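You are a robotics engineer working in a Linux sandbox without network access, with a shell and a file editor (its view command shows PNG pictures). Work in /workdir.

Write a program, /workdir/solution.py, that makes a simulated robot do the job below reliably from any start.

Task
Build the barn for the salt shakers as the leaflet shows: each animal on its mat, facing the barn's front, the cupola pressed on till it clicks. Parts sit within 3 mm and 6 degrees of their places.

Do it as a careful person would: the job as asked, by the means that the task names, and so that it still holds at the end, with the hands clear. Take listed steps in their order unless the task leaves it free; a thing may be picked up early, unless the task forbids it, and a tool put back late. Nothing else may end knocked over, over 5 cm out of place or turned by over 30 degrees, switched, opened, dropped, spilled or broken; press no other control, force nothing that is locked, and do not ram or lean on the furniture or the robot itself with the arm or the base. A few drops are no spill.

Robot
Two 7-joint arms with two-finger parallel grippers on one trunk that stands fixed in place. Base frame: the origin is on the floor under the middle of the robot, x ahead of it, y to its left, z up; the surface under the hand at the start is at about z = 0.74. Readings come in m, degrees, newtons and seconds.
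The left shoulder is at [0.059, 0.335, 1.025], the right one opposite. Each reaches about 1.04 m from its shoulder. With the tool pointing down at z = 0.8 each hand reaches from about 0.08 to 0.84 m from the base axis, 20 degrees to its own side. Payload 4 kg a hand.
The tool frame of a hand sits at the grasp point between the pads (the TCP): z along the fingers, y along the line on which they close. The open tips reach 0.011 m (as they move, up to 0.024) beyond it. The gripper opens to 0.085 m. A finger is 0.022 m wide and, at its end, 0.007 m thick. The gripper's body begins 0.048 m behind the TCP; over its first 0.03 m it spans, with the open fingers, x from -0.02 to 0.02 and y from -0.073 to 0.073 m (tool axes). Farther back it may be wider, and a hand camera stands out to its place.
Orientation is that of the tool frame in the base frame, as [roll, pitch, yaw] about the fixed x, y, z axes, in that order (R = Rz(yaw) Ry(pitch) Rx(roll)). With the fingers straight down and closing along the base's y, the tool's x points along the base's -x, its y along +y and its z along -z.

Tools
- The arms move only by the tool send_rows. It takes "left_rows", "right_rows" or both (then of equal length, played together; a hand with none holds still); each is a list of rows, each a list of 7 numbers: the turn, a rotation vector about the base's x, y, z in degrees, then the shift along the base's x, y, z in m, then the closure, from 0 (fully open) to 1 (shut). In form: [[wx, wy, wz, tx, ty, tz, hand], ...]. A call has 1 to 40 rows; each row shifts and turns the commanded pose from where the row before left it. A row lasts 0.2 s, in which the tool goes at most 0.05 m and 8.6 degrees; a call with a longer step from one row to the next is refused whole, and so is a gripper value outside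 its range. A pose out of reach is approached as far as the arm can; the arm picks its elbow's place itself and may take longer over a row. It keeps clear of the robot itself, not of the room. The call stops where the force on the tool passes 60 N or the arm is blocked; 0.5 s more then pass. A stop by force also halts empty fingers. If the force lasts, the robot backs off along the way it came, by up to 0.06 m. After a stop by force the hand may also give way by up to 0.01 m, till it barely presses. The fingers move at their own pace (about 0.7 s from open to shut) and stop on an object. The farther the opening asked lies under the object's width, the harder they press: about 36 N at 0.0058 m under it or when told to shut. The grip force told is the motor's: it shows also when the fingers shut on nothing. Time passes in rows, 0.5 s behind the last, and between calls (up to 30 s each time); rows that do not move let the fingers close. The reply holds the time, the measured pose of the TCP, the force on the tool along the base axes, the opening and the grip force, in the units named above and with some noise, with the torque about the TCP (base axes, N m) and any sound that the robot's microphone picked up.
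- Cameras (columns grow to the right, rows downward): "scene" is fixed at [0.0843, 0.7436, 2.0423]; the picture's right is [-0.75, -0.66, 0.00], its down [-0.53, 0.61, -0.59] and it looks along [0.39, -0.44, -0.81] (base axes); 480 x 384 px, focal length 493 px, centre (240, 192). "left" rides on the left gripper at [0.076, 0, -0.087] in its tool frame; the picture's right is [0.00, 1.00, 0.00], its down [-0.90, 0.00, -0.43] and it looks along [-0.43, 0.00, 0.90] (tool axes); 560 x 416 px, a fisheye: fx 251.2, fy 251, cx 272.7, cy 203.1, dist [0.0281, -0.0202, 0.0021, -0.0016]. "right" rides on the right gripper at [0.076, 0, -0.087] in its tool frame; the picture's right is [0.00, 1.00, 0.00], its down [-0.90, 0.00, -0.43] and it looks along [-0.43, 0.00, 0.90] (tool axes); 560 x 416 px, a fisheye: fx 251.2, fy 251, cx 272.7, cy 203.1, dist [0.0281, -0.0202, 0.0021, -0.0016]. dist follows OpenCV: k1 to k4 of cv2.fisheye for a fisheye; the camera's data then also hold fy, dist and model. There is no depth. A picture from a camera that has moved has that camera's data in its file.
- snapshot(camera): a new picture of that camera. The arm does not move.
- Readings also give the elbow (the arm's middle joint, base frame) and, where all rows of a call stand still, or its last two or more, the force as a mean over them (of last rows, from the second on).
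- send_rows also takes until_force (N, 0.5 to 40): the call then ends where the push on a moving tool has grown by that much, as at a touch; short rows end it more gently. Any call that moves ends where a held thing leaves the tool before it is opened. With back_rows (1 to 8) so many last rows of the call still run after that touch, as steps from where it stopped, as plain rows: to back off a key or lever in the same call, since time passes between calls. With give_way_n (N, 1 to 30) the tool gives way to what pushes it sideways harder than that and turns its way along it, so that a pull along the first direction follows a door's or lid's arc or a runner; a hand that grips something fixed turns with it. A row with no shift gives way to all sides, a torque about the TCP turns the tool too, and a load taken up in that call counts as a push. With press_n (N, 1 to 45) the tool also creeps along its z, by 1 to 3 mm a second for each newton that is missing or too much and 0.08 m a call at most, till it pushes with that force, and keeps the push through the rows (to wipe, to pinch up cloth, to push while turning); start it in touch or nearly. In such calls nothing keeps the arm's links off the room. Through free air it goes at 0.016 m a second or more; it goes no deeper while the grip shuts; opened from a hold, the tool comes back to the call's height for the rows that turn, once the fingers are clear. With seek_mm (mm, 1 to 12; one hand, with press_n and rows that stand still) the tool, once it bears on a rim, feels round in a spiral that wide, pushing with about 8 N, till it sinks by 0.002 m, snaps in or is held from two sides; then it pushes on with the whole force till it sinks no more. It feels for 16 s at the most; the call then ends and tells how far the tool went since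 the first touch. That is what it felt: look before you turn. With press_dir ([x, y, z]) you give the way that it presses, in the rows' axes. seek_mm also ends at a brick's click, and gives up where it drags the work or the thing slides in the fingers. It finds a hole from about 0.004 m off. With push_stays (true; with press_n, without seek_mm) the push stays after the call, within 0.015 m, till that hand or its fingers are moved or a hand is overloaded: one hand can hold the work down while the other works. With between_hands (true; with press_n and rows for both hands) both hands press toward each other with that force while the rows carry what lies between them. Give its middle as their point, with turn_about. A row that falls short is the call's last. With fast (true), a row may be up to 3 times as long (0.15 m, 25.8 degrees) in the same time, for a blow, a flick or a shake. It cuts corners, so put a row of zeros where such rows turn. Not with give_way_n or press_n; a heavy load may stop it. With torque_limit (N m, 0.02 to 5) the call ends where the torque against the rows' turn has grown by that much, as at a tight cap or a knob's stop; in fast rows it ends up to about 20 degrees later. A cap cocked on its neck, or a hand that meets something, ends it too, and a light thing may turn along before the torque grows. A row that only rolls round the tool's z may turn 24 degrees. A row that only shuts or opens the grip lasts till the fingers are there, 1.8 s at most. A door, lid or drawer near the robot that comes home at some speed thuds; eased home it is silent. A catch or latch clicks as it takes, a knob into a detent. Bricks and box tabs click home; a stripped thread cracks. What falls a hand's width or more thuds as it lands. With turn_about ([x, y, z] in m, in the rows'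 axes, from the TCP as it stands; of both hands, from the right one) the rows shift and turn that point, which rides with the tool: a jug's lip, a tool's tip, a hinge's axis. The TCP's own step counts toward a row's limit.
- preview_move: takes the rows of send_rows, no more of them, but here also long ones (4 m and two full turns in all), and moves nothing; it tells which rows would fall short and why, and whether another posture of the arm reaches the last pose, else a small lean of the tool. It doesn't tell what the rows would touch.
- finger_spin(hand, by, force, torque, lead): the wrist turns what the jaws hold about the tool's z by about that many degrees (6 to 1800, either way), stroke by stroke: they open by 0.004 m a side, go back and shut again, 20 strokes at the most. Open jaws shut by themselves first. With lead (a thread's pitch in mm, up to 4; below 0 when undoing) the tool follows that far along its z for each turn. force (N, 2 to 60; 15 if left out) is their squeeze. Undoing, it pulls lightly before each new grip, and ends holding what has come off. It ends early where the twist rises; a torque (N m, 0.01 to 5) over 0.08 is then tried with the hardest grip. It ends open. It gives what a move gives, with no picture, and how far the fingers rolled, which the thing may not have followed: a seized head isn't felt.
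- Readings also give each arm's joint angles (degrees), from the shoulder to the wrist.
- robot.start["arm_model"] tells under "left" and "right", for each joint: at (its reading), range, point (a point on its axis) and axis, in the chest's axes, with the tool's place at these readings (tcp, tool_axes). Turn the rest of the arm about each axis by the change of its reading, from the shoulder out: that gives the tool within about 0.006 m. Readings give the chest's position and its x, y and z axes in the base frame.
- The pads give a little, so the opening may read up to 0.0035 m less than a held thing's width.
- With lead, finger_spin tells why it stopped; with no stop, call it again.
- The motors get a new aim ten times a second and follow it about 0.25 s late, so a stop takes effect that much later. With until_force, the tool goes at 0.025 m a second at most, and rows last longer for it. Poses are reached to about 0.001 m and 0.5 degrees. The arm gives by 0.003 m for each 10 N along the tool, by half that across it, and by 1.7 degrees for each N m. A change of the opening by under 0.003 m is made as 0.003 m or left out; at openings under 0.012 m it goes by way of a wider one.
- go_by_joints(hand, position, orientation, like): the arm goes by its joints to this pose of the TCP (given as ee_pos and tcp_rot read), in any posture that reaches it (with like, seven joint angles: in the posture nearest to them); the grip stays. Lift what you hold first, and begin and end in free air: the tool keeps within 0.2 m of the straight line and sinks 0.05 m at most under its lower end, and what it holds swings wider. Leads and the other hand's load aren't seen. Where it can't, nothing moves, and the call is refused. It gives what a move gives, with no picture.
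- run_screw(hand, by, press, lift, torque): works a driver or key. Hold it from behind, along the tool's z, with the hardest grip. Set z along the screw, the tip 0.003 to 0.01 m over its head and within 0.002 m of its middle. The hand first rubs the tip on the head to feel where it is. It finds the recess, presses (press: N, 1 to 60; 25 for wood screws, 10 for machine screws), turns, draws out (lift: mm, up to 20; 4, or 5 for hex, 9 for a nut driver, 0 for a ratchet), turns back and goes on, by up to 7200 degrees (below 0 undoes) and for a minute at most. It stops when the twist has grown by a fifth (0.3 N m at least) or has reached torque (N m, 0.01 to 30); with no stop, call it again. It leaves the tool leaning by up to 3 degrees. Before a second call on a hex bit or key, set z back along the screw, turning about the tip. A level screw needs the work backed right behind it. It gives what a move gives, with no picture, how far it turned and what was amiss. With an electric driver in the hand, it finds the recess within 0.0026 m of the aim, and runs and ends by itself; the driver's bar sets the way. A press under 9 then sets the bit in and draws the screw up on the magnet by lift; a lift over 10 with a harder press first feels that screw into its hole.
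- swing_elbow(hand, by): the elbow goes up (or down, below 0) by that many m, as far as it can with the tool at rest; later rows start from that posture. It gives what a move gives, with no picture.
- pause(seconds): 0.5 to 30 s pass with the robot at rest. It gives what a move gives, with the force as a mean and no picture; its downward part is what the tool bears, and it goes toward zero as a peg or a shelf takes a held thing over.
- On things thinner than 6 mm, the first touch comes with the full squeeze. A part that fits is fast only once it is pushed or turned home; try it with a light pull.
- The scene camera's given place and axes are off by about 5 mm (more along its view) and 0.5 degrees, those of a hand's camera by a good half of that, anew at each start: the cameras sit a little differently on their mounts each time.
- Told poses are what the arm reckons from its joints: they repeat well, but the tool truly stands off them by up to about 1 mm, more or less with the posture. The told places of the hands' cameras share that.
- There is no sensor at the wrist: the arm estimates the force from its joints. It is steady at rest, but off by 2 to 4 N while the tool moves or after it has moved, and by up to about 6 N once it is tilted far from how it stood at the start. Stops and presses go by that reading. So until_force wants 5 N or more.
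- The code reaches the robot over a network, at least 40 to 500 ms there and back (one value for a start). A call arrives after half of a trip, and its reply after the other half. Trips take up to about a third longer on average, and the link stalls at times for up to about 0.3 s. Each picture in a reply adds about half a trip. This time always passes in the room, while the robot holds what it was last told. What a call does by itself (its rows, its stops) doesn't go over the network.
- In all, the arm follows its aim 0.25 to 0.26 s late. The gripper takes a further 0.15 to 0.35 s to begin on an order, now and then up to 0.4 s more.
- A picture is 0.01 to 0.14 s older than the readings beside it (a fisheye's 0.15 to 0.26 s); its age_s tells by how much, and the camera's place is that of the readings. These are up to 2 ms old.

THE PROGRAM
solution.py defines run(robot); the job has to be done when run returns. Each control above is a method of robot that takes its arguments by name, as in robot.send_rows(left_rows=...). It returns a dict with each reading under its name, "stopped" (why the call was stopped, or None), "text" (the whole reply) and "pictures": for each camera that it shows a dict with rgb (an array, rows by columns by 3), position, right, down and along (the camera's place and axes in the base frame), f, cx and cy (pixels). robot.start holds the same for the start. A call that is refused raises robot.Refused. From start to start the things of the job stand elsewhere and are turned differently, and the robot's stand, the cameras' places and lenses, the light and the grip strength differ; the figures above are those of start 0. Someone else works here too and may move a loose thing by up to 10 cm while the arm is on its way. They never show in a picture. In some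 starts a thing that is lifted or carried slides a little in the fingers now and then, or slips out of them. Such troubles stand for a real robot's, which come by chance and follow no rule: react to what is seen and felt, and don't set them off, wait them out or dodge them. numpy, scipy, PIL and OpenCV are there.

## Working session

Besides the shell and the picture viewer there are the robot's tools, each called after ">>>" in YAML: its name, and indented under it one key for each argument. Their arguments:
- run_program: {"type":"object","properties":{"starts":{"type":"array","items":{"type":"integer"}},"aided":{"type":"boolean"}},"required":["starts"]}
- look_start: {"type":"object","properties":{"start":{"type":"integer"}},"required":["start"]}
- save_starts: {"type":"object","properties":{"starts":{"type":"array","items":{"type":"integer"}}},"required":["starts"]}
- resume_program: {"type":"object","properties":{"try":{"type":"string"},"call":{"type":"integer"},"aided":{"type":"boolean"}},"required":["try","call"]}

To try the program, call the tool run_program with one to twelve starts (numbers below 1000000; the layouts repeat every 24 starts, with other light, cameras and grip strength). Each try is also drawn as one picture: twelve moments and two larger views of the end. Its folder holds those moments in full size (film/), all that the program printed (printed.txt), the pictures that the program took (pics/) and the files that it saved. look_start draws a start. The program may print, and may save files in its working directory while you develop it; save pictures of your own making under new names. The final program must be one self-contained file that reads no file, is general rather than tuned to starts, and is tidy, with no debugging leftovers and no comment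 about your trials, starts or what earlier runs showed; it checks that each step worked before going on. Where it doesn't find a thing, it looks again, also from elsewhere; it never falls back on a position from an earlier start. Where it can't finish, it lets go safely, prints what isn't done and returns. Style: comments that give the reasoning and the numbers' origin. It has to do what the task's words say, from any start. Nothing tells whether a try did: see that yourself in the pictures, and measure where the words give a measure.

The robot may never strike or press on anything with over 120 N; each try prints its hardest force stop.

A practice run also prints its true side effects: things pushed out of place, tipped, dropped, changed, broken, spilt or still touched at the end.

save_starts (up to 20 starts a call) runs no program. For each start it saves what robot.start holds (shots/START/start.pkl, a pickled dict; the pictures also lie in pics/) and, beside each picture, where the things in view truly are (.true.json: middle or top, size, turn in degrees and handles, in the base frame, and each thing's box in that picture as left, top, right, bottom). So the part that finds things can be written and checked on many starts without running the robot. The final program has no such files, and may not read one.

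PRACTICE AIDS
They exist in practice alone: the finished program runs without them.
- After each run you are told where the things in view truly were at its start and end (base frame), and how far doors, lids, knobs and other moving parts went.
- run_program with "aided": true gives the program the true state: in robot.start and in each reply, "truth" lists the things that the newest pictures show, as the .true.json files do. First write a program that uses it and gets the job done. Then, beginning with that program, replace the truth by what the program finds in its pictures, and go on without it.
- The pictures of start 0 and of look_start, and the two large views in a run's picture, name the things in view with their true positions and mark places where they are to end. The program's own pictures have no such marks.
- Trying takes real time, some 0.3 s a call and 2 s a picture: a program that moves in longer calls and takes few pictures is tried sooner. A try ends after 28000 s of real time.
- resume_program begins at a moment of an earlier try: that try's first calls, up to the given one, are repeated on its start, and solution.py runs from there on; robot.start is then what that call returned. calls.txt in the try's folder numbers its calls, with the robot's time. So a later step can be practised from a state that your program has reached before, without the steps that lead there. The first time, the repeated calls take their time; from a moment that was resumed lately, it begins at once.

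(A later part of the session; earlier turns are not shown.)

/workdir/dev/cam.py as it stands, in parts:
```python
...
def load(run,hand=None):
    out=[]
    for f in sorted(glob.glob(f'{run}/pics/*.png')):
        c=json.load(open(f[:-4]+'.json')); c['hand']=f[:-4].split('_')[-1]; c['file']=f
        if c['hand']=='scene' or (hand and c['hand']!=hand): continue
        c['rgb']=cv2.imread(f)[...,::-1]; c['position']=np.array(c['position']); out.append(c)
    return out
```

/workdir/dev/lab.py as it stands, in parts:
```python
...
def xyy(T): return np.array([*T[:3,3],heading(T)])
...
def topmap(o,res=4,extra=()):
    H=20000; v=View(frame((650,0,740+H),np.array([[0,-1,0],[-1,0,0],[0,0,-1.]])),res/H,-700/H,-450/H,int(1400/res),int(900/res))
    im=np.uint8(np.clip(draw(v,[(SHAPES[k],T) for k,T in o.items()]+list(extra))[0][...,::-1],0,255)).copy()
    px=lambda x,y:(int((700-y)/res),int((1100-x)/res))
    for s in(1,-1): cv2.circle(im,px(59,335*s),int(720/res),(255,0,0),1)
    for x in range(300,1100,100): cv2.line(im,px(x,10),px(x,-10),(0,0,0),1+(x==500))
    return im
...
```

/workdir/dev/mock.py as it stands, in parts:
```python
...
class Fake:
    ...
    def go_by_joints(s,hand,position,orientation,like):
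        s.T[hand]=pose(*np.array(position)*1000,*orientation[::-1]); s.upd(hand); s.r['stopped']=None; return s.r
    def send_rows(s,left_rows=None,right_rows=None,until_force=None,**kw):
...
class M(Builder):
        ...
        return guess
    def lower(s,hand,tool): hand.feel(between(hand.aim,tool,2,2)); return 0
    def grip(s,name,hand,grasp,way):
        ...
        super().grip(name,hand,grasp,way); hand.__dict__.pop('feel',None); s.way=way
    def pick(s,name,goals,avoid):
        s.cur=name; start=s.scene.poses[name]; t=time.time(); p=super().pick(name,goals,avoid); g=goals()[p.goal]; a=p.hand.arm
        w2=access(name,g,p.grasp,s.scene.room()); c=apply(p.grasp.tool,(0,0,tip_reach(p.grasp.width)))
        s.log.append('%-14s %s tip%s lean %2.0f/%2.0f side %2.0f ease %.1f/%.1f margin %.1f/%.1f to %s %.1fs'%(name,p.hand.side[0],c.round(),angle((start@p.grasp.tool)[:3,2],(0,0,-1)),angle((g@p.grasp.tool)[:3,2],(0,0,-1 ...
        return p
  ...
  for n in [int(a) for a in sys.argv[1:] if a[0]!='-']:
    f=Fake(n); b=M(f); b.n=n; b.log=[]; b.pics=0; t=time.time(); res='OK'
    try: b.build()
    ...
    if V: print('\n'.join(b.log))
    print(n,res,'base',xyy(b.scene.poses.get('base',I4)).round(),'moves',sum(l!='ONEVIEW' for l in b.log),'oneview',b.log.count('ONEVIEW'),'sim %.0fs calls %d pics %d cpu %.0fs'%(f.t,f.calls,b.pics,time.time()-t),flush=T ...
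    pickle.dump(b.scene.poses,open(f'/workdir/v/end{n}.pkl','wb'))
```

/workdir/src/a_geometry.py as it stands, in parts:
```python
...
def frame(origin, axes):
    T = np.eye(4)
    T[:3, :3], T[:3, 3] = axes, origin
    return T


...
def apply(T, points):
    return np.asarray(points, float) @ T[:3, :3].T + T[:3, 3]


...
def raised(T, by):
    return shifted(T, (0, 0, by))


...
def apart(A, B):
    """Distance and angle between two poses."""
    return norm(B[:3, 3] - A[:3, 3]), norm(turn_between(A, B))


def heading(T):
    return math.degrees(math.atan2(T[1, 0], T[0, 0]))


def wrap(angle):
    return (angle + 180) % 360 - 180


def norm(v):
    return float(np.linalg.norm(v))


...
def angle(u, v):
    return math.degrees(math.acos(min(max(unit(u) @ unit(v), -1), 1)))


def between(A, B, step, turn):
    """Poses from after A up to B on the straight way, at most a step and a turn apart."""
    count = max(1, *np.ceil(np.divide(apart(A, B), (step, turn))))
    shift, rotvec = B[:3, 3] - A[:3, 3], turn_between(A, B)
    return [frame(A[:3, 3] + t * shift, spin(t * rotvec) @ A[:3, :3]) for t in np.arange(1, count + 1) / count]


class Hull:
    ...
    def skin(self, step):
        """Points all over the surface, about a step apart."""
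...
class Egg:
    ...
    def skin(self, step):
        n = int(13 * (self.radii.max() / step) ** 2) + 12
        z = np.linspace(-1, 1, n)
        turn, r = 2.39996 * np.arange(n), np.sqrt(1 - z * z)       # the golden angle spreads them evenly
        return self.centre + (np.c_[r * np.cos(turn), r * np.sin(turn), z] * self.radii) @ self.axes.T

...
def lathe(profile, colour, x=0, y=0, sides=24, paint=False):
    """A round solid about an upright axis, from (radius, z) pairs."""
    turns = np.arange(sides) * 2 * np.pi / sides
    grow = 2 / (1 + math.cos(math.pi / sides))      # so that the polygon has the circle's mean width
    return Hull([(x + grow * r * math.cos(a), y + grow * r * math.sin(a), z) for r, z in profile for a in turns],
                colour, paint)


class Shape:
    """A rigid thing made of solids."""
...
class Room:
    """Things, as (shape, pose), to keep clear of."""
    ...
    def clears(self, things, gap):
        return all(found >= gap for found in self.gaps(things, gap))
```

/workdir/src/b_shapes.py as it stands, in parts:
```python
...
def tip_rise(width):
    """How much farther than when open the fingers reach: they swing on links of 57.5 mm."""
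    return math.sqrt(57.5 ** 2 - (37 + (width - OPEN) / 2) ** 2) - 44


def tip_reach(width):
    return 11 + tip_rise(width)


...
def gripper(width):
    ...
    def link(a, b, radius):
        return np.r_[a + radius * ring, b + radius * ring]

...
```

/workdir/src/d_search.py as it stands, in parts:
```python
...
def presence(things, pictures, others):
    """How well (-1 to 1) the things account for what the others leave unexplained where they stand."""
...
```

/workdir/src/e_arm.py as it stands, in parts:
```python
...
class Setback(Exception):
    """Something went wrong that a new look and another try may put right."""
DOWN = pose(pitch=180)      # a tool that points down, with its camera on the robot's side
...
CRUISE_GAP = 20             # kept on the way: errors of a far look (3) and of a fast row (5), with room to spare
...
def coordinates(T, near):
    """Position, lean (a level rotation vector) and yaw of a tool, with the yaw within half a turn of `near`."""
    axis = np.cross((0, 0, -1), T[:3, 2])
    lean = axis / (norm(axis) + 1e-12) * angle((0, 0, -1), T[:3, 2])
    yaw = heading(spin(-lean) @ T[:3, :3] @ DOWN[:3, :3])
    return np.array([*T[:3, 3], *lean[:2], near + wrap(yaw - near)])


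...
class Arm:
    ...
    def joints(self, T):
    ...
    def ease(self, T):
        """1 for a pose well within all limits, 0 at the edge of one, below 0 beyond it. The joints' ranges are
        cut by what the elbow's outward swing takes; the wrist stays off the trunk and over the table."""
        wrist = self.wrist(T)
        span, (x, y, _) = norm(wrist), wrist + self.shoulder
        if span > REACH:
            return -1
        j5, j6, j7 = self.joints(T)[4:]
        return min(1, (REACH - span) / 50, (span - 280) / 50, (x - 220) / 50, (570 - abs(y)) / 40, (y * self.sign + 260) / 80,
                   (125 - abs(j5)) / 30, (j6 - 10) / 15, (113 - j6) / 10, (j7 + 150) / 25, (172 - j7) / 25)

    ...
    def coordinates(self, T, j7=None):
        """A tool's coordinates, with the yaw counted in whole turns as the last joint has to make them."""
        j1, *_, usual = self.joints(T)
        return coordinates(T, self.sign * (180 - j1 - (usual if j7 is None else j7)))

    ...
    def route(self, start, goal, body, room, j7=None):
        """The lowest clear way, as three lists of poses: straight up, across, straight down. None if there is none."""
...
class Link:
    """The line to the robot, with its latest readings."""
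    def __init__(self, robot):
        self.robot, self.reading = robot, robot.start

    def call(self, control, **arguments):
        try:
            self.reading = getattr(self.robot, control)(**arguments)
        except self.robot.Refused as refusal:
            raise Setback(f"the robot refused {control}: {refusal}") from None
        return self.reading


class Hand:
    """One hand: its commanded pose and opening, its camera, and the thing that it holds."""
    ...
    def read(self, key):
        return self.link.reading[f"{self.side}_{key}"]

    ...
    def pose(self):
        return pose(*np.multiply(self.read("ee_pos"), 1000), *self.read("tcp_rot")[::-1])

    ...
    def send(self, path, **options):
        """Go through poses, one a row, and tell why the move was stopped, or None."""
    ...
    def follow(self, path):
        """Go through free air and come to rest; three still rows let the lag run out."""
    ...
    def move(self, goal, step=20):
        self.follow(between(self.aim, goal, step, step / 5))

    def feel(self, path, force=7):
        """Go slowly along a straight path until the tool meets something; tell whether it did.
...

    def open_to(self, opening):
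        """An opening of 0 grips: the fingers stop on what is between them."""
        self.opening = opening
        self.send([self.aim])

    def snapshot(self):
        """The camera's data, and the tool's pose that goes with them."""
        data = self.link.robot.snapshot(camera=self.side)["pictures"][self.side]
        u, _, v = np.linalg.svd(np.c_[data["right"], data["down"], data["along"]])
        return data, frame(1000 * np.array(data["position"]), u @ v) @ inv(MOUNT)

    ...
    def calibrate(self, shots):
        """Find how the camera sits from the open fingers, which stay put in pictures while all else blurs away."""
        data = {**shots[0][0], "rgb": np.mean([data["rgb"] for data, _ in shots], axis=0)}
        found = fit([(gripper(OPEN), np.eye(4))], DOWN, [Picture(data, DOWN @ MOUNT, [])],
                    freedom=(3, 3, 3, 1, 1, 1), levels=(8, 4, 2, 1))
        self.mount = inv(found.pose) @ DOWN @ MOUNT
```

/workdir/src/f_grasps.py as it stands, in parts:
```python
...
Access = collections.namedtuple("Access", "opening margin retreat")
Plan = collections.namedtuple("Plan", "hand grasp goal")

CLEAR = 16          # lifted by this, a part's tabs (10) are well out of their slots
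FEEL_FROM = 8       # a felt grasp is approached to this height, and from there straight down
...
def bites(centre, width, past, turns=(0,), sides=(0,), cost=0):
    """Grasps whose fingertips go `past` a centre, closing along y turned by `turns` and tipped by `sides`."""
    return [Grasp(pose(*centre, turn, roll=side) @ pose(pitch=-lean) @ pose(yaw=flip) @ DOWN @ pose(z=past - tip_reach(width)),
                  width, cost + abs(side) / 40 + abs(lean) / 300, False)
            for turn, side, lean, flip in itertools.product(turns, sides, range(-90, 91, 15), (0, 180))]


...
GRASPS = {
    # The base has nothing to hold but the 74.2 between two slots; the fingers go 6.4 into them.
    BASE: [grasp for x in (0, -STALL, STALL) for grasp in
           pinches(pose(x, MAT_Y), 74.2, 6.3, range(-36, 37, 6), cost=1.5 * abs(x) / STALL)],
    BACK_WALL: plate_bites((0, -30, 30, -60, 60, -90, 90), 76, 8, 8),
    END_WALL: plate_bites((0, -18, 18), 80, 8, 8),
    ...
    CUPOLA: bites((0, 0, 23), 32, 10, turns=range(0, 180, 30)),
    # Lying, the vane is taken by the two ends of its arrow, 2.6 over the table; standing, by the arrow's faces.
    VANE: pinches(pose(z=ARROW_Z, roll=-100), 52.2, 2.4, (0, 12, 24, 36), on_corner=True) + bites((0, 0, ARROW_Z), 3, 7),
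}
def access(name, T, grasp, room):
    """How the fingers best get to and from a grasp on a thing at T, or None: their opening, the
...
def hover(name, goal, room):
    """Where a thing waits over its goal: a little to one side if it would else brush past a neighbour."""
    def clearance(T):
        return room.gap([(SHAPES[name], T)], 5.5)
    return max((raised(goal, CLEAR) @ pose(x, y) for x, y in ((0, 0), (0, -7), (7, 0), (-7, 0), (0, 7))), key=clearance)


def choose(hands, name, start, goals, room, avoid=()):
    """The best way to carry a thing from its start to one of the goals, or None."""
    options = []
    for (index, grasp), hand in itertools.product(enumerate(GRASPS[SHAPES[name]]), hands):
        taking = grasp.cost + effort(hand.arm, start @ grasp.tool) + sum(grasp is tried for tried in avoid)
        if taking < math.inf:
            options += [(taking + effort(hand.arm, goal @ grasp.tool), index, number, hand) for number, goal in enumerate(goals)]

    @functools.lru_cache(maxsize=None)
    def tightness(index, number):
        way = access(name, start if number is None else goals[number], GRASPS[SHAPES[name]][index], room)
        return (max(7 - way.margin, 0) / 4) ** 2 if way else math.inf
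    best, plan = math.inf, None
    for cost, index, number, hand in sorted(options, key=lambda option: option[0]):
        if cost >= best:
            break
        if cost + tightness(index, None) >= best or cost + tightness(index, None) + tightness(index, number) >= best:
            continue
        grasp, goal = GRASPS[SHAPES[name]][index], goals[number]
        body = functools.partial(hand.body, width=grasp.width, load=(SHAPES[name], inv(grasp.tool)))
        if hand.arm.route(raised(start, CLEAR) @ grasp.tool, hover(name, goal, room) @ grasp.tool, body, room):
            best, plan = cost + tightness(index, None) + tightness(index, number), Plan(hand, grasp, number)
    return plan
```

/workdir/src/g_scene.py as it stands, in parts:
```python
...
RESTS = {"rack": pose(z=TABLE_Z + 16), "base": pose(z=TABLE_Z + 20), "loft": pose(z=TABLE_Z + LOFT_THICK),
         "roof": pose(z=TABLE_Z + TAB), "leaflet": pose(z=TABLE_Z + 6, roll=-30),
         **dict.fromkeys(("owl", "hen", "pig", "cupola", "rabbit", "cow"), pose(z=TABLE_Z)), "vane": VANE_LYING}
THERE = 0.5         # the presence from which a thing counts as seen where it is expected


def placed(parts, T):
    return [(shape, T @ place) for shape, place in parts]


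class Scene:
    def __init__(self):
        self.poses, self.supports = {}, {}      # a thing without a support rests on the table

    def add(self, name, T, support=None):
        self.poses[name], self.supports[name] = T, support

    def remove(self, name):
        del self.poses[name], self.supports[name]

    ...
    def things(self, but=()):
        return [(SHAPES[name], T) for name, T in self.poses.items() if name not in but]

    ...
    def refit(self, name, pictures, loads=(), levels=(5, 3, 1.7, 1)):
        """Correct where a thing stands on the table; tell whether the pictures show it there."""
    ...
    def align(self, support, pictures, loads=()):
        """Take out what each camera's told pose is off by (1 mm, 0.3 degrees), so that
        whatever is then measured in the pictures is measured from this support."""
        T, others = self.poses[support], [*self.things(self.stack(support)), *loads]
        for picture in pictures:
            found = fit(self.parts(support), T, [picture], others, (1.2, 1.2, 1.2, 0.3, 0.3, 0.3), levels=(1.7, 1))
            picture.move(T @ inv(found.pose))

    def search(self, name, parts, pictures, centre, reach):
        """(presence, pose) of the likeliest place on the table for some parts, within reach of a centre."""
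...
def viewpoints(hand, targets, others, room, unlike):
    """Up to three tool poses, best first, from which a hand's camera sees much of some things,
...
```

```bash
cd /workdir
python - <<'E'
p='src/e_arm.py'; s=open(p).read()
s=s.replace("(570 - abs(y)) / 40","(630 - abs(y)) / 40")
s=s.replace('''        self.robot, self.reading = robot, robot.start
''','''        self.robot, self.reading = robot, robot.start
        self.clicks = 0
''')
s=s.replace('''from None
        return self.reading''','''from None
        self.clicks += "click" in self.reading["text"].lower()
        return self.reading''')
s=s.replace('''    def open_to(self, opening):''','''    def press(self, force):
        """Push straight down for three seconds."""
        self.send([self.aim] * 15, press_n=force, press_dir=[0, 0, -1])
        self.aim = self.pose

    def open_to(self, opening):''')
open(p,'w').write(s)

p='src/f_grasps.py'; s=open(p).read()
s=s.replace('"Plan", "hand grasp goal")','"Plan", "hand grasp goal cost")')
s=s.replace("            best, plan = cost + tightness(index, None) + tightness(index, number), Plan(hand, grasp, number)",
"            best = cost + tightness(index, None) + tightness(index, number)\n            plan = Plan(hand, grasp, number, best)")
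open(p,'w').write(s)
E
cat > src/h_handling.py <<'E'


# ----------------------------------------------------------------------------
# Handling: look, pick and place, with the other hand's camera as a second eye.
# ----------------------------------------------------------------------------

ARM_GAP = 30                    # between the two arms
IN_HAND = (4, 2, 4, 4, 7, 4)    # how far a thing may sit from where it was aimed at, in the tool's axes
AT_REST = (3, 3, 2, 3, 3, 6)    # and from where it was let go


class Handler:
    def __init__(self, robot):
        self.link = Link(robot)
        self.hands = [Hand(self.link, side) for side in ("left", "right")]
        self.scene = Scene()

    def other(self, hand):
        return self.hands[hand is self.hands[0]]

    def loads(self):
        return [(SHAPES[hand.load], hand.pose @ hand.held) for hand in self.hands if hand.load]

    def make_way(self, hand, bodies):
        """Send the other hand home if it is where this one is going to be."""
        other = self.other(hand)
        if not Room(other.body(other.aim)).clears(bodies, ARM_GAP):
            if other.load or other.aim is other.arm.home:
                raise Setback("the arms are in each other's way")
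            self.travel(other, other.arm.home, yielding=True)

    def travel(self, hand, goal, opening=None, yielding=False):
        """Take a hand to a pose by the lowest clear way. A yielding hand goes round the other one."""
        other = self.other(hand)
        body = hand.body if opening is None else functools.partial(hand.body, width=opening)
        room = Room([TABLE, *self.scene.things(), *(other.body(other.aim) if yielding else [])])
        legs = hand.arm.route(hand.aim, goal, body, room, hand.read("joint angles")[6])
        if legs is None:
            raise Setback(f"there is no clear way for the {hand.side} hand")
        up, across, down = legs
        if not yielding:
            self.make_way(hand, [part for T in up + across + down for part in body(T)])
        if opening is not None:
            hand.opening = opening
        # Two still rows at each corner, which the arm would otherwise cut.
        path = up + up[-1:] * 2 + across
        if hand.load and down:
            hand.follow(path or [hand.aim])
            if hand.feel(between(hand.aim, goal, 5, 2)):
                raise Setback(f"the {hand.load} met something on its way down")
        else:
            hand.follow([*path, *path[-1:] * 2 * bool(down), *down[:-1], goal])

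    def picture(self, hand, shot=None):
        picture, other = hand.picture(shot), self.other(hand)
        picture.riders += [(gripper(round(other.width)), other.pose), (WRIST, other.pose)]
        return picture

    def look(self, hand, targets, unlike=(), keep_off=()):
        """A picture of some things from a good place, or None where the hand has none."""
        other = self.other(hand)
        others = [thing for thing in self.scene.things() + other.body(other.aim, other.width)[:2]
                  if not any(thing[1] is T for _, T in targets)]
        room = Room([TABLE, *self.scene.things(), *targets, *other.body(other.aim), *keep_off])
        for tool in viewpoints(hand, targets, others, room, unlike):
            try:
                if tool is not hand.aim or hand.opening != OPEN:
                    self.travel(hand, tool, OPEN, yielding=True)
                return self.picture(hand)
            except Setback:
                continue
        return None

    def both_views(self, hand, targets, keep_off=()):
        """Pictures of some things from this hand where it is, and from the other one."""
        second = self.look(self.other(hand), targets, [(hand.pose @ hand.mount)[:3, 3]], keep_off)
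        return [self.picture(hand)] + ([second] if second else [])

    def find(self, name, pictures=()):
        """Look for a thing on the table: near where it was, from two sides, and failing that, all over."""
        scene = self.scene
        parts = scene.parts(name) if name in scene.poses else kit(name)
        if name in scene.poses:
            last = scene.poses[name]
            pictures, spot = list(pictures), [(Shape(box(200, 200, (0, 40), RED)), pose(*last[:2, 3], TABLE_Z))]
            for hand in self.hands:
                if not hand.load:
                    pictures += filter(None, [self.look(hand, spot, [picture.camera[:3, 3] for picture in pictures])])
            # It may have been moved by 100, and the last look may have erred by a little.
            seen, T = scene.search(name, parts, pictures, last[:2, 3], 130)
            if seen >= THERE:
                return scene.move(name, T)
        if self.loads():
            raise Setback(f"the {name} is not where it was")
        seen, T = scene.search(name, parts, self.overview(), TABLE_MIDDLE, 800)
        if seen < GLIMPSED:
            raise Setback(f"the {name} is nowhere to be seen")
        return scene.move(name, T) if name in scene.poses else scene.enter(name, T)

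    def overview(self):
        """Pictures of the whole table. The first ones also tell how the cameras sit."""
        pictures = []
        for hand in self.hands:
            shots = []
            for x, y, z, yaw, lean in SURVEY[hand.side]:
                tool = pose(x, y * hand.arm.sign, z, pitch=-lean) @ pose(yaw=yaw) @ DOWN
                if self.scene.room().clears(hand.body(tool, OPEN), CRUISE_GAP):
                    self.travel(hand, tool, OPEN)
                    shots.append(hand.snapshot())
            self.travel(hand, hand.arm.home)
            if hand.mount is MOUNT:
                hand.calibrate(shots)
            pictures += [hand.picture(shot) for shot in shots]
        return pictures

    def confirm(self, name, pictures):
        """Correct where a thing stands from close pictures; tell whether it was about there. If not, find it."""
        foot, expected = self.scene.foot(name), self.scene.poses[name]
        if not self.scene.refit(foot, pictures, self.loads()):
            self.find(foot, pictures)
            return False
        return np.less(apart(expected, self.scene.poses[name]), 8).all()

    def neighbours(self, name):
        """The small things on the table that the open hand (73 to either side) may touch when it takes this one."""
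        here = self.scene.poses[name][:3, 3]
        return [other for other, T in self.scene.poses.items() if other != name and not self.scene.supports[other]
                and SHAPES[other].radius < 60 and norm(T[:3, 3] - here) < 100]

    def approach(self, name, hand, grasp):
        """Bring the open hand before a thing and look at it; tell how to go in, or None if things have changed."""
        expected = self.scene.poses[name]
        way = access(name, expected, grasp, self.scene.room([name]))
        ready = raised(expected @ grasp.tool, FEEL_FROM * grasp.felt)
        self.travel(hand, ready @ pose(z=-way.retreat), way.opening)
        self.make_way(hand, hand.body(ready))
        pictures = [self.picture(hand)]
        if not self.confirm(name, pictures):
            return None
        for near in self.neighbours(name):
            self.scene.refit(near, pictures, levels=(3, 1.7))
        return access(name, self.scene.poses[name], grasp, self.scene.room([name]))

    def grip(self, name, hand, grasp, way):
        """Go in and close on a thing; back out again if that does not feel as it should."""
        thing, outside = self.scene.poses[name], hand.aim
        tool = thing @ grasp.tool
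        ready = raised(tool, FEEL_FROM * grasp.felt)
        hand.opening = way.opening
        hand.move(ready @ pose(z=-way.retreat), 8)
        try:
            if hand.feel(between(hand.aim, ready, 5, 2)):
                raise Setback(f"the fingers met something on their way to the {name}")
            if grasp.felt:
                hand.feel(between(ready, raised(tool, -5), 2, 2))
                if hand.pose[2, 3] > tool[2, 3] + 3.5:
                    raise Setback(f"the fingers did not get down beside the {name}")
                # The fingers grow longer as they close.
                hand.send([raised(hand.aim, 0.4 + tip_rise(grasp.width) - tip_rise(way.opening))])
            hand.open_to(0)
            # The pads give, so that a held thing reads up to 3.5 too narrow.
            if not -5 < hand.width - grasp.width < 2.5:
                raise Setback(f"the fingers closed to {hand.width:.0f} mm on the {name}, not to {grasp.width:.0f}")
        except Setback:
            hand.open_to(way.opening)
            hand.send([*between(hand.aim, ready, 5, 2), *between(ready, outside, 12, 4)])
            raise
        hand.load, hand.held = name, inv(hand.pose) @ thing
        self.scene.remove(name)

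    def take(self, name, goals, grasps):
        """Grip a thing so that it can be put at one of the goals, which may move with what is seen."""
        for _ in range(4):
            plan = choose(self.hands, name, self.scene.poses[name], goals(), self.scene.room([name]), grasps)
            if plan is None:
                raise Setback(f"no grasp takes the {name} to its place")
            way = self.approach(name, plan.hand, plan.grasp)
            if way:
                self.grip(name, plan.hand, plan.grasp, way)
                return plan
        raise Setback(f"the {name} is never where it was last seen")

    def measure(self, name, guess, pictures, support, freedom, axes):
        """The pose of a thing that is not in the scene, as measured from a support."""
        thing = [(SHAPES[name], np.eye(4))]
        if support:
            foot = self.scene.foot(support)
            if not self.scene.refit(foot, pictures, placed(thing, guess), levels=(3, 1.7)):
                self.find(foot, pictures)
                raise Setback(f"the {foot} has been moved")
            self.scene.align(support, pictures, placed(thing, guess))
        found = fit(thing, guess, pictures, self.scene.things(), freedom, axes, levels=(5, 3, 1.7, 1))
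        if presence(placed(thing, found.pose), pictures, self.scene.things()) < THERE:
            raise Setback(f"the {name} is not to be seen where it should be")
        return found.pose

    def line_up(self, hand, goal, support):
        """Hold the load over its goal, as both cameras see it. Returns the tool's pose for the goal."""
        name = hand.load
        self.travel(hand, hover(name, goal(), self.scene.room()) @ inv(hand.held))
        for _ in range(3):
            before = goal() @ inv(hand.held)
            later = hand.body(before) + hand.body(before @ pose(z=-70), OPEN)
            pictures = self.both_views(hand, self.loads(), later)
            tool = hand.pose
            hand.held = inv(tool) @ self.measure(name, tool @ hand.held, pictures, support, IN_HAND, tool[:3, :3])
            tool = goal() @ inv(hand.held)
            hand.move(raised(tool, CLEAR - 2), 3)
            # A small correction is made to within the arm's 0.5 mm; a larger one is looked at again.
            if np.less(apart(before, tool), 4).all():
                return tool
        raise Setback(f"the {name} does not stay put in the fingers")

    def lower(self, hand, tool):
        """Let the load down to 1.5 under its place, which presses with 5 N at most; tell how far above it stays."""
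        hand.feel(between(hand.aim, raised(tool, -1.5), 2, 2), force=8)
        return hand.pose[2, 3] - tool[2, 3]

    def release(self, hand, grasp, support):
        """Open the fingers no more than needed, and draw them back."""
        name, thing = hand.load, hand.pose @ hand.held
        grasp = grasp._replace(tool=inv(hand.held))
        way = access(name, thing, grasp, self.scene.room()) or Access(max(grasp.width + 7, 13), 0, 70)
        hand.open_to(way.opening)
        hand.load = None
        self.scene.add(name, thing, support)
        free = raised(hand.aim, FEEL_FROM * grasp.felt)
        hand.follow([*between(hand.aim, free, 4, 2), *between(free, free @ pose(z=-way.retreat), 10, 2)])

    def place(self, hand, grasp, goal, support):
        name = hand.load
        for _ in range(3):
            tool = self.line_up(hand, goal, support)
            # The cupola comes to a stop on its peg's catch, and is pressed over that.
            if self.lower(hand, tool) < (6 if name == "cupola" else 2.5):
                if name == "cupola":
                    hand.press(25)
                self.release(hand, grasp, support)
                return
            hand.move(raised(tool, CLEAR), 4)
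        raise Setback(f"the {name} does not go down into its place")

    def inspect(self, hand, name):
        """Measure where a thing has come to rest."""
        guess, support = self.scene.poses[name], self.scene.supports[name]
        pictures = self.both_views(hand, [(SHAPES[name], guess)])
        self.scene.remove(name)
        try:
            guess = self.measure(name, guess, pictures, support, AT_REST, np.eye(3))
        finally:
            self.scene.add(name, guess, support)

    def carry(self, name, goals, support=None):
        """Bring a thing to one of some goals."""
        plan = self.take(name, goals, GRASPS[SHAPES[name]])
        if plan.hand.send(between(plan.hand.aim, raised(plan.hand.aim, CLEAR), 4, 2)):
            raise Setback(f"the {name} did not come up")
        self.place(plan.hand, plan.grasp, lambda: goals()[plan.goal], support)
        self.inspect(plan.hand, name)

    def turn(self, name, goal):
        """Turn a thing about the upright through its origin, without taking it out of its hole."""
        support = self.scene.supports[name]
        plan = self.take(name, lambda: [goal], [g for g in GRASPS[SHAPES[name]] if g.tool[2, 2] < -0.99])
        hand, axis = plan.hand, frame(goal[:3, 3], np.eye(3))
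        start = hand.aim
        by = hand.arm.coordinates(goal @ inv(hand.held))[5] - hand.arm.coordinates(start, hand.read("joint angles")[6])[5]
        hand.follow([axis @ pose(yaw=yaw) @ inv(axis) @ start for yaw in np.linspace(0, by, int(abs(by) / 6) + 2)])
        self.release(hand, plan.grasp, support)
        self.inspect(hand, name)
E
cat > src/i_task.py <<'E'


# ----------------------------------------------------------------------------
# The job.
# ----------------------------------------------------------------------------

Step = collections.namedtuple("Step", "support places")


def step(support, x, y, z, yaws=(0,)):
    return Step(support, [pose(x, y, z, yaw) for yaw in yaws])


LOFT_Z = WALL_HIGH + LOFT_THICK
EITHER_WAY, CROSSWISE, ANY_WAY = (0, 180), (90, -90), range(0, 360, 20)
# The leaflet's steps in their order: what a part stands on, its place in the base's
# frame (x to the right seen from the front, y to the back) and the yaws that fit.
STEPS = {"back wall": step("base", 0, BACK_Y, 0),
         "right end wall": step("base", SIDE, MAT_Y, 0, CROSSWISE),
         "left end wall": step("base", -SIDE, MAT_Y, 0, CROSSWISE),
         "cow": step("base", -STALL, MAT_Y, 0),
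         "pig": step("base", 0, MAT_Y, 0),
         "rabbit": step("base", STALL, MAT_Y, 0),
         "right divider": step("base", STALL / 2, MAT_Y, 0, CROSSWISE),
         "left divider": step("base", -STALL / 2, MAT_Y, 0, CROSSWISE),
         "right gate": step("base", STALL, GATE_Y, 0),
         "middle gate": step("base", 0, GATE_Y, 0),
         "left gate": step("base", -STALL, GATE_Y, 0),
         "loft": step("base", 0, MAT_Y, LOFT_Z, EITHER_WAY),
         "gable": step("loft", 0, MAT_Y + LOFT_SLOT_Y, LOFT_Z),
         "hen": step("loft", -LOFT_MAT, MAT_Y, LOFT_Z),
         "owl": step("loft", LOFT_MAT, MAT_Y, LOFT_Z),
         "rail": step("loft", 0, MAT_Y - LOFT_SLOT_Y, LOFT_Z),
         "roof": step("loft", 0, MAT_Y, LOFT_Z, EITHER_WAY),
         "cupola": step("roof", 0, MAT_Y, LOFT_Z + PLINTH, ANY_WAY),
         "vane": step("cupola", 0, MAT_Y, LOFT_Z + PLINTH + CUPOLA_HIGH, ANY_WAY)}

TOLERANCE = (2.0, 4.0)      # the task's 3 mm and 6 degrees, less what the measuring may err by
BARN = Shape(box(296, 132, (-20, 130), RED))        # the room that the barn will take near the table
SMALL = ("cow", "pig", "rabbit", "hen", "owl", "cupola", "vane")


class Builder(Handler):
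    def unfold(self):
        """Raise both hands and take them home, elbows up."""
        for hand in self.hands:
            hand.move(raised(hand.aim, max(hand.arm.home[2, 3] - hand.aim[2, 3], 1)), 40)
        for hand in self.hands:
            home = hand.arm.home
            self.link.call("go_by_joints", hand=hand.side, position=(home[:3, 3] / 1000).tolist(), like=hand.arm.joints(home),
                           orientation=Rotation.from_matrix(home[:3, :3]).as_euler("xyz", degrees=True).tolist())
            hand.aim = hand.pose

    def survey(self):
        pictures = self.overview()
        for name in RESTS:
            seen, T = self.scene.search(name, kit(name), pictures, TABLE_MIDDLE, 800)
            if seen >= GLIMPSED:
                self.scene.enter(name, T)

    def crowding(self, site):
        """The small things that stand where the barn is to be, or too near for the hands that build it."""
        barn = Room([(BARN, site)])
        return [name for name in SMALL if name in self.scene.poses and not barn.clears([(SHAPES[name], self.scene.poses[name])], 45)]

    def choose_site(self):
        """Where to build: facing the robot, where both hands reach all of the barn, with little to clear away."""
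        here, fixed = self.scene.poses["base"], Room(self.scene.things(("base", *SMALL)))

        def drawback(site):
            x, y, turn = site[0, 3], site[1, 3], wrap(heading(site) + 90)
            return ((x - 550) / 50) ** 2 + (y / 70) ** 2 + (turn / 25) ** 2 + (site is not here)
        sites = [here, *(pose(x, y, here[2, 3], yaw) for x in range(470, 631, 20) for y in range(-100, 101, 15) for yaw in range(-130, -49, 10))]
        best, choice = math.inf, None
        for site in sorted(sites, key=drawback):
            if drawback(site) >= best:
                break
            gap = fixed.gap([(BARN, site)], 40)
            cost = drawback(site) + ((40 - gap) / 15) ** 2 + 0.5 * len(self.crowding(site)) if gap > 12 else math.inf
            if cost < best:
                best, choice = cost, site
        if choice is None:
            raise Setback("there is no room to build the barn within reach")
        return choice

    def handy(self, name, T, site):
        """Whether a thing at T can still be fetched with ease when the barn has grown up to its turn."""
        before = list(STEPS)[:list(STEPS).index(name)]
        built = [(BASE, site), *((SHAPES[part], site @ STEPS[part].places[0]) for part in before)]
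        room = Room([TABLE, *built, *self.scene.things([name, "base", *before])])
        plan = choose(self.hands, name, T, [site @ place for place in STEPS[name].places], room, GRASPS[SHAPES[name]])
        return plan is not None and plan.cost < (5 if name == "vane" else 2.5)

    def parking(self, name, site):
        """Good places for a small thing to wait. The table stands square to the
        robot, so the rectangle round all that stands on it is part of it."""
        here = self.scene.poses[name]
        feet = np.concatenate([apply(T, SHAPES[other].corners)[::2, :2] for other, T in self.scene.poses.items()])
        low, high = feet.min(0) + 15, np.minimum(feet.max(0) - 15, 720)
        room = Room([*self.scene.things([name]), *((BARN, site @ pose(x, y)) for x in (-25, 25) for y in (-25, 25))])
        probe = Shape(lathe([(25, 0), (25, 200)], RED, sides=8))
        spots = []
        for x, y in itertools.product(np.arange(low[0], high[0], 25), np.arange(low[1], high[1], 25)):
            gap = room.gap([(probe, pose(x, y, TABLE_Z))], 60)
            if gap > 25:
                spots.append((((60 - gap) / 20) ** 2 + math.hypot(x - here[0, 3], y - here[1, 3]) / 300, x, y))
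        places = (pose(x, y, yaw=heading(site) + turn) @ RESTS[name] for _, x, y in sorted(spots) for turn in (0, 90, 180, 270))
        return list(itertools.islice((T for T in places if self.handy(name, T, site)), 8))

    def lay_base(self):
        site = self.choose_site()
        for name in SMALL:
            if name in self.crowding(site) or name in self.scene.poses and not self.handy(name, self.scene.poses[name], site):
                places = self.parking(name, site)
                self.carry(name, lambda: places)
        if site is self.scene.poses["base"]:
            return
        room = self.scene.room(["base"])
        if choose(self.hands, "base", self.scene.poses["base"], [site], room, GRASPS[BASE]) is None:
            halts = [pose(x, y, site[2, 3], yaw) for x in (560, 600, 640, 700) for y in (-40, 0, 40) for yaw in range(0, 360, 20)]
            self.carry("base", lambda: [T for T in halts if room.clears([(BASE, raised(T, 20))], 15)])
        self.carry("base", lambda: [site])

    def error(self, name, places):
        """How far a part is from the nearest of some places, as a share of the tolerance."""
        T = inv(self.scene.poses["base"]) @ self.scene.poses[name]
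        if places is STEPS[name].places and len(places) == len(ANY_WAY):
            places = [places[0] @ pose(yaw=heading(T))]
        return min(max(np.divide(apart(place, T), TOLERANCE)) for place in places)

    def fit_in(self, name):
        support, places = STEPS[name]
        if name not in self.scene.poses:
            self.find(name)
        if self.scene.supports[name] != support or self.error(name, places) > 1:
            self.carry(name, lambda: [self.scene.poses["base"] @ place for place in places], support)
        if self.error(name, places) > 1:
            raise Setback(f"the {name} is not quite in its place")

    def point_vane(self):
        """The vane went in as the hand could hold it; on the leaflet it points to the right."""
        place = STEPS["vane"].places[:1]
        if self.error("vane", place) > 1:
            standing = self.scene.poses["vane"]
            self.turn("vane", frame(standing[:3, 3], self.scene.poses["base"][:3, :3]))
        if self.error("vane", place) > 1:
            raise Setback("the vane does not point to the right")

    def recover(self):
        """Get both hands free after a setback."""
        for hand in self.hands:
            if hand.load:
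                raise RuntimeError("holding")

    def build(self):
        jobs = [("the hands' first move", self.unfold), ("the search for the parts", self.survey), ("the base", self.lay_base),
                *((f"the {name}", functools.partial(self.fit_in, name)) for name in STEPS), ("the vane's turn", self.point_vane)]
        for index, (title, job) in enumerate(jobs):
            for _ in range(4):
                try:
                    job()
                    break
                except Setback as setback:
                    print(f"Setback with {title}: {setback}.")
                    self.recover()
            else:
                print("Not done:", ", ".join(title for title, _ in jobs[index:]))
                break
        for hand in self.hands:
            self.travel(hand, hand.arm.home, OPEN)


def run(robot):
    Builder(robot).build()
E
python - <<'E'
p='/workdir/src/f_grasps.py'; s=open(p).read()
s=s.replace("def choose(hands, name, start, goals, room, avoid=()):","def choose(hands, name, start, goals, room, grasps):")
s=s.replace("itertools.product(enumerate(GRASPS[SHAPES[name]]), hands)","itertools.product(enumerate(grasps), hands)")
s=s.replace(" + sum(grasp is tried for tried in avoid)","")
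s=s.replace("GRASPS[SHAPES[name]][index]","grasps[index]")
open(p,'w').write(s)
p='/workdir/src/g_scene.py'; s=open(p).read()
s=s.replace('''THERE = 0.5         # the presence from which a thing counts as seen where it is expected
''','''THERE = 0.5         # the presence from which a thing counts as seen where it is expected
GLIMPSED = 0.45     # and from which a sighting from afar is worth a closer look
TABLE_MIDDLE = np.array([600, 0])
# Where the hands look from to see it all, as (x, y to the hand's own side, z, yaw, lean): they cover the table twice.
SURVEY = {"left": [(500, 360, 1040, 15, 0), (660, 330, 1120, 90, 0), (520, 120, 1040, 0, 0)],
          "right": [(500, 360, 1040, -15, 0), (680, 330, 1050, -15, 15), (660, 30, 1050, 0, 20), (500, 30, 1040, 0, 0)]}


def kit(name):
    """A thing as it is at the start, as (shape, pose) parts: the rack is full."""
    inmates = RACK_PLACES if name == "rack" else {}
    return [(SHAPES[name], np.eye(4)), *((SHAPES[part], pose(*at)) for part, at in inmates.items())]
''')
s=s.replace('''    def remove(self, name):''','''    def enter(self, name, T):
        """Add a thing as it is at the start."""
        self.add(name, T)
        for part, at in RACK_PLACES.items() if name == "rack" else ():
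            self.add(part, T @ pose(*at), name)

    def remove(self, name):''')
open(p,'w').write(s)
p='/workdir/dev/mock.py'; s=open(p).read()
a=s.index("    def pick(s,"); b=s.index("LEAF=")
s=s[:a]+'''    def recover(s): raise Setback('stop')
    def take(s,name,goals,grasps):
        s.cur=name; start=s.scene.poses[name]; t=time.time(); p=super().take(name,goals,grasps); g=goals()[p.goal]; a=p.hand.arm
        w2=access(name,g,p.grasp,s.scene.room()); c=apply(p.grasp.tool,(0,0,tip_reach(p.grasp.width)))
        s.log.append('%-14s %s tip%s w%.0f lean %2.0f/%2.0f ease %.1f/%.1f margin %.1f/%.1f cost %.1f to %s'%(name,p.hand.side[0],c.round(),p.grasp.width,angle((start@p.grasp.tool)[:3,2],(0,0,-1)),angle((g@p.grasp.tool)[:3,2],(0,0,-1)),a.ease(start@p.grasp.tool),a.ease(g@p.grasp.tool),s.way.margin,w2.margin,p.cost,xyy(g).round()))
        s.costs.append((round(p.cost,1),name)); return p
'''+s[b:]
s=s.replace("b.log=[];","b.log=[]; b.costs=[]; b.cur='';").replace(",flush=True)",",[(float(c),k) for c,k in sorted(b.costs)[-3:] if c>2],flush=True)")
s=s.replace("    def lower(s,hand,tool): hand.feel(between(hand.aim,tool,2,2)); return 0","    def lower(s,hand,tool): hand.feel(between(hand.aim,tool,2,2)); return 0")
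s=s.replace("s.r['stopped']=None; return s.r","s.r['stopped']=None; s.r['text']=''; return s.r")
open(p,'w').write(s)
E
(python dev/mock.py -v 15 > v/m0.txt 2>&1 &  python dev/mock.py -v 4 > v/m1.txt 2>&1; wait); tail -n 12 v/m0.txt; cat v/m1.txt
```

```text
right gate     r tip[ 0. -5. 11.] w68 lean 15/15 ease 0.7/0.9 margin 8.0/5.2 cost 0.9 to [ 497. -115.  760. -100.]
middle gate    l tip[23.  0. 17.] w6 lean  0/ 0 ease 1.0/1.0 margin 8.0/3.7 cost 0.9 to [ 511.  -33.  760. -100.]
left gate      l tip[23.  0. 17.] w6 lean  0/ 0 ease 1.0/1.0 margin 8.0/2.6 cost 1.4 to [ 526.   49.  760. -100.]
loft           r tip[ 0.  0. 10.] w10 lean  0/ 0 ease 1.0/1.0 margin 8.0/8.0 cost 0.0 to [ 554.  -41.  859. -100.]
gable          l tip[ 2.  0. 82.] w6 lean 15/15 ease 1.0/1.0 margin 8.0/8.0 cost 0.3 to [ 592.  -47.  859. -100.]
hen            r tip[ -0. -13.  48.] w16 lean  0/ 0 ease 1.0/1.0 margin 8.0/8.0 cost 0.0 to [ 561.   -1.  859. -100.]
owl            r tip[-0. -0. 47.] w35 lean  0/ 0 ease 1.0/1.0 margin 8.0/8.0 cost 0.5 to [ 547.  -80.  859. -100.]
rail           l tip[-16.   0.   9.] w6 lean  0/ 0 ease 1.0/1.0 margin 8.0/3.5 cost 0.9 to [ 517.  -34.  859. -100.]
roof           r tip[ -0.  -2. 126.] w32 lean 15/15 ease 1.0/1.0 margin 8.0/8.0 cost 0.2 to [554. -41. 859.  80.]
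cupola         r tip[ 3.  0. 13.] w32 lean 15/15 ease 1.0/1.0 margin 8.0/8.0 cost 0.2 to [554. -41. 999. -40.]
vane           r tip[ 0.  1. 14.] w52 lean 36/64 ease 1.0/1.0 margin 8.0/8.0 cost 2.8 to [ 554.  -41. 1032.  160.]
15 FAIL vane: stop base [ 550.  -40.  760. -100.] moves 20 oneview 0 sim 803s calls 265 pics 100 cpu 19s [(2.8, 'vane')]
Setback with the vane's turn: no grasp takes the vane to its place.
cow            l tip[-0.  5. 25.] w26 lean  0/ 0 ease 1.0/1.0 margin 8.0/8.0 cost 0.0 to [509. 477. 740. -80.]
pig            l tip[ 0.  2. 16.] w30 lean  0/ 0 ease 1.0/1.0 margin 8.0/8.0 cost 0.0 to [ 434. -173.  740.  -80.]
owl            l tip[ 0.  4. 23.] w40 lean 15/15 ease 1.0/1.0 margin 8.0/8.0 cost 0.2 to [718.  77. 740. -80.]
vane           r tip[ 0. -2. 21.] w52 lean  0/ 0 ease 1.0/1.0 margin 8.0/8.0 cost 0.0 to [418. -73. 746. -80.]
base           r tip[83.  5. -4.] w74 lean 18/18 ease 0.1/0.0 margin 8.0/8.0 cost 4.0 to [570. -55. 760. -80.]
back wall      l tip[ 2.  0. 68.] w8 lean 15/15 ease 1.0/1.0 margin 7.0/8.0 cost 0.2 to [615. -47. 760. -80.]
right end wall l tip[-2.  0. 72.] w8 lean 15/15 ease 1.0/0.5 margin 8.0/8.0 cost 0.9 to [ 596. -177.  760. -170.]
left end wall  l tip[ 0.  0. 72.] w8 lean  0/ 0 ease 1.0/1.0 margin 8.0/8.0 cost 0.0 to [553.  69. 760.  10.]
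cow            l tip[ -1. -16.  42.] w24 lean 23/23 ease 0.5/1.0 margin 6.8/6.8 cost 1.4 to [560.  28. 760. -80.]
pig            l tip[ 0.  2. 16.] w30 lean  0/ 0 ease 1.0/1.0 margin 8.0/8.0 cost 0.0 to [574. -54. 760. -80.]
rabbit         r tip[ 1. -7. 54.] w18 lean  7/ 7 ease 1.0/1.0 margin 7.9/5.5 cost 0.4 to [ 589. -136.  760.  -80.]
right divider  l tip[-12.   0.  35.] w8 lean 15/15 ease 1.0/1.0 margin 8.0/5.6 cost 0.5 to [582. -95. 760.  10.]
left divider   l tip[-14.   0.  35.] w8 lean  0/ 0 ease 1.0/1.0 margin 8.0/6.2 cost 0.2 to [ 567.  -13.  760. -170.]
right gate     l tip[ 0. -5. 11.] w68 lean 15/15 ease 0.9/1.0 margin 8.0/5.2 cost 0.6 to [ 546. -144.  760.  -80.]
middle gate    l tip[-23.   0.  17.] w6 lean  0/ 0 ease 1.0/1.0 margin 8.0/3.7 cost 0.9 to [531. -62. 760. -80.]
left gate      l tip[23.  0. 17.] w6 lean  0/ 0 ease 1.0/1.0 margin 8.0/2.6 cost 1.4 to [517.  20. 760. -80.]
loft           r tip[ 0.  0. 10.] w10 lean  0/ 0 ease 1.0/1.0 margin 8.0/8.0 cost 0.0 to [574. -54. 859. 100.]
gable          l tip[ 2.  0. 82.] w6 lean 15/15 ease 1.0/1.0 margin 8.0/8.0 cost 0.2 to [612. -48. 859. -80.]
hen            r tip[ -0. -13.  48.] w16 lean  0/ 0 ease 1.0/1.0 margin 8.0/8.0 cost 0.0 to [567. -15. 859. -80.]
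owl            l tip[ 0.  1. 47.] w35 lean 15/15 ease 1.0/1.0 margin 8.0/8.0 cost 0.7 to [581. -94. 859. -80.]
rail           l tip[-16.   0.   9.] w6 lean  0/ 0 ease 1.0/1.0 margin 8.0/3.5 cost 0.9 to [537. -61. 859. -80.]
roof           r tip[ -0.  -4. 127.] w32 lean 30/30 ease 1.0/1.0 margin 8.0/8.0 cost 0.8 to [574. -54. 859. 100.]
cupola         r tip[-2. -1. 13.] w32 lean 15/15 ease 1.0/1.0 margin 8.0/8.0 cost 0.2 to [ 574.  -54.  999. -120.]
vane           l tip[ 0. -0. 13.] w52 lean 24/76 ease 1.0/1.0 margin 8.0/8.0 cost 3.4 to [ 574.  -54. 1032.  -20.]
4 FAIL vane: stop base [570. -55. 760. -80.] moves 24 oneview 0 sim 999s calls 324 pics 120 cpu 26s [(3.4, 'vane'), (4.0, 'base')]
```

```bash
cd /workdir && python - <<'E'
p='/workdir/src/f_grasps.py'; s=open(p).read()
s=s.replace("on_corner=True) + bites((0, 0, ARROW_Z), 3, 7),","on_corner=True) + bites((-19, 0, ARROW_Z), 3, 6),")
s=s.replace("standing, by the arrow's faces.","standing, by its tail's faces.")
open(p,'w').write(s)
p='/workdir/src/i_task.py'; s=open(p).read()
s=s.replace('''        feet = np.concatenate([apply(T, SHAPES[other].corners)[::2, :2] for other, T in self.scene.poses.items()])
        low, high = feet.min(0) + 15, np.minimum(feet.max(0) - 15, 720)''','''        points = np.concatenate([apply(T, shape.skin(12))[:, :2] for shape, T in self.scene.things(["leaflet"])])
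        low, high = points.min(0) + 20, np.minimum(points.max(0) - 20, 720)''')
open(p,'w').write(s)
E
(python dev/mock.py $(seq 0 11) > v/m0.txt 2>&1 &  python dev/mock.py $(seq 12 23) > v/m1.txt 2>&1; wait); cat v/m0.txt v/m1.txt
```

```text
Setback with the base: there is no clear way for the left hand.
0 FAIL pig: stop base [678.  -3. 760. 152.] moves 1 oneview 0 sim 42s calls 15 pics 5 cpu 3s []
Setback with the base: no grasp takes the pig to its place.
1 FAIL pig: stop base [811.   0. 760. -22.] moves 1 oneview 0 sim 39s calls 14 pics 5 cpu 5s []
Setback with the base: no grasp takes the vane to its place.
2 FAIL vane: stop base [ 799. -107.  760.  -37.] moves 3 oneview 0 sim 103s calls 39 pics 15 cpu 7s []
3 OK base [550.  35. 760. -90.] moves 24 oneview 0 sim 1001s calls 320 pics 118 cpu 22s [(2.9, 'vane')]
Setback with the base: no grasp takes the owl to its place.
4 FAIL owl: stop base [872. -88. 760. 127.] moves 2 oneview 0 sim 90s calls 28 pics 10 cpu 4s []
5 OK base [ 470.  -10.  760. -100.] moves 25 oneview 0 sim 1041s calls 328 pics 123 cpu 23s [(2.7, 'base'), (2.8, 'vane')]
Setback with the vane's turn: no grasp takes the vane to its place.
6 FAIL vane: stop base [550. -40. 760. -90.] moves 23 oneview 0 sim 988s calls 311 pics 115 cpu 20s [(2.8, 'vane')]
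Setback with the right gate: the arms are in each other's way.
7 FAIL right gate: stop base [610.  35. 760. -90.] moves 11 oneview 0 sim 433s calls 138 pics 51 cpu 9s []
8 OK base [570.  80. 760. -90.] moves 21 oneview 0 sim 864s calls 279 pics 103 cpu 15s [(5.0, 'vane')]
Setback with the vane's turn: no grasp takes the vane to its place.
9 FAIL vane: stop base [550.   5. 760. -90.] moves 23 oneview 0 sim 961s calls 307 pics 115 cpu 20s [(3.4, 'vane')]
Setback with the base: no grasp takes the owl to its place.
10 FAIL owl: stop base [ 758. -120.  760. -147.] moves 2 oneview 0 sim 74s calls 27 pics 10 cpu 4s []
Setback with the right gate: there is no clear way for the right hand.
11 FAIL right gate: stop base [550. -25. 760. -90.] moves 12 oneview 0 sim 473s calls 159 pics 60 cpu 13s []
Setback with the base: no grasp takes the pig to its place.
12 FAIL pig: stop base [777.  68. 760.  -5.] moves 1 oneview 0 sim 37s calls 14 pics 5 cpu 7s []
Setback with the vane's turn: no grasp takes the vane to its place.
13 FAIL vane: stop base [570. -25. 760. -90.] moves 22 oneview 2 sim 932s calls 294 pics 108 cpu 20s [(2.8, 'vane')]
Setback with the left gate: there is no clear way for the right hand.
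14 FAIL left gate: stop base [570. -25. 760. -80.] moves 15 oneview 1 sim 671s calls 205 pics 74 cpu 15s []
Setback with the vane's turn: no grasp takes the vane to its place.
15 FAIL vane: stop base [ 550.  -40.  760. -100.] moves 20 oneview 0 sim 803s calls 265 pics 100 cpu 16s [(2.8, 'vane')]
16 OK base [ 490.   50.  760. -100.] moves 21 oneview 0 sim 884s calls 279 pics 103 cpu 17s [(4.5, 'vane')]
Setback with the left gate: there is no clear way for the right hand.
17 FAIL left gate: stop base [550. -70. 760. -80.] moves 15 oneview 0 sim 643s calls 203 pics 75 cpu 16s []
Setback with the vane's turn: no grasp takes the vane to its place.
18 FAIL vane: stop base [590. -85. 760. -90.] moves 21 oneview 0 sim 871s calls 281 pics 105 cpu 18s [(2.8, 'vane')]
Setback with the base: no grasp takes the owl to its place.
19 FAIL owl: stop base [816. -71. 760.  77.] moves 3 oneview 0 sim 104s calls 38 pics 15 cpu 5s []
20 OK base [ 470.  -25.  760. -110.] moves 25 oneview 0 sim 1063s calls 334 pics 123 cpu 22s [(2.8, 'vane')]
Setback with the vane's turn: no grasp takes the vane to its place.
21 FAIL vane: stop base [ 570.  -10.  760. -100.] moves 20 oneview 0 sim 823s calls 268 pics 100 cpu 15s [(2.9, 'vane')]
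Setback with the vane's turn: no grasp takes the vane to its place.
22 FAIL vane: stop base [573. -79. 760. -97.] moves 19 oneview 0 sim 734s calls 248 pics 95 cpu 15s [(3.4, 'vane')]
Setback with the base: no grasp takes the hen to its place.
23 FAIL hen: stop base [ 840. -134.  760.  180.] moves 2 oneview 0 sim 67s calls 26 pics 10 cpu 4s []
```

```bash
cd /workdir && cat > t.py <<'E'
__name__='x'
exec(open('dev/mock.py').read())
ims=[]
for n in (1,2,4,10,12,19,23,0):
    b=M(Fake(n)); b.n=n; b.survey(); site=b.choose_site(); o=pickle.load(open(f'v/end{n}.pkl','rb'))
    im=topmap(o,res=3.5,extra=[(Shape(box(296,132,(-20,-19),(255,0,255))),site)]); cv2.putText(im,str(n),(3,15),0,.5,(0,0,0),1); ims.append(im)
    print(n,xyy(site),b.crowding(site),[k for k in SMALL if not b.handy(k,b.scene.poses[k],site)])
cv2.imwrite('v/a.png',np.vstack([np.hstack(ims[i:i+4]) for i in range(0,8,4)]))
E
python t.py
```

```text
1 [ 510.  -25.  760. -100.] ['cow', 'pig', 'owl', 'vane'] ['cow', 'pig', 'owl']
2 [570. -40. 760. -90.] ['cow', 'pig', 'owl'] ['pig', 'vane']
4 [570. -55. 760. -80.] ['cow', 'pig', 'owl', 'vane'] ['cow', 'owl', 'vane']
10 [550. -85. 760. -90.] ['cow', 'pig', 'owl'] ['pig']
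12 [550.  80. 760. -90.] ['cow', 'pig', 'owl'] ['cow', 'pig', 'owl', 'vane']
19 [550. -10. 760. -90.] ['cow', 'pig', 'hen', 'owl', 'vane'] ['pig', 'hen', 'vane']
23 [ 550. -100.  760.  -90.] ['cow', 'pig', 'hen', 'owl', 'vane'] ['pig', 'hen', 'vane']
0 [550.  50. 760. -80.] ['cow', 'pig', 'owl'] ['cow', 'pig']
```

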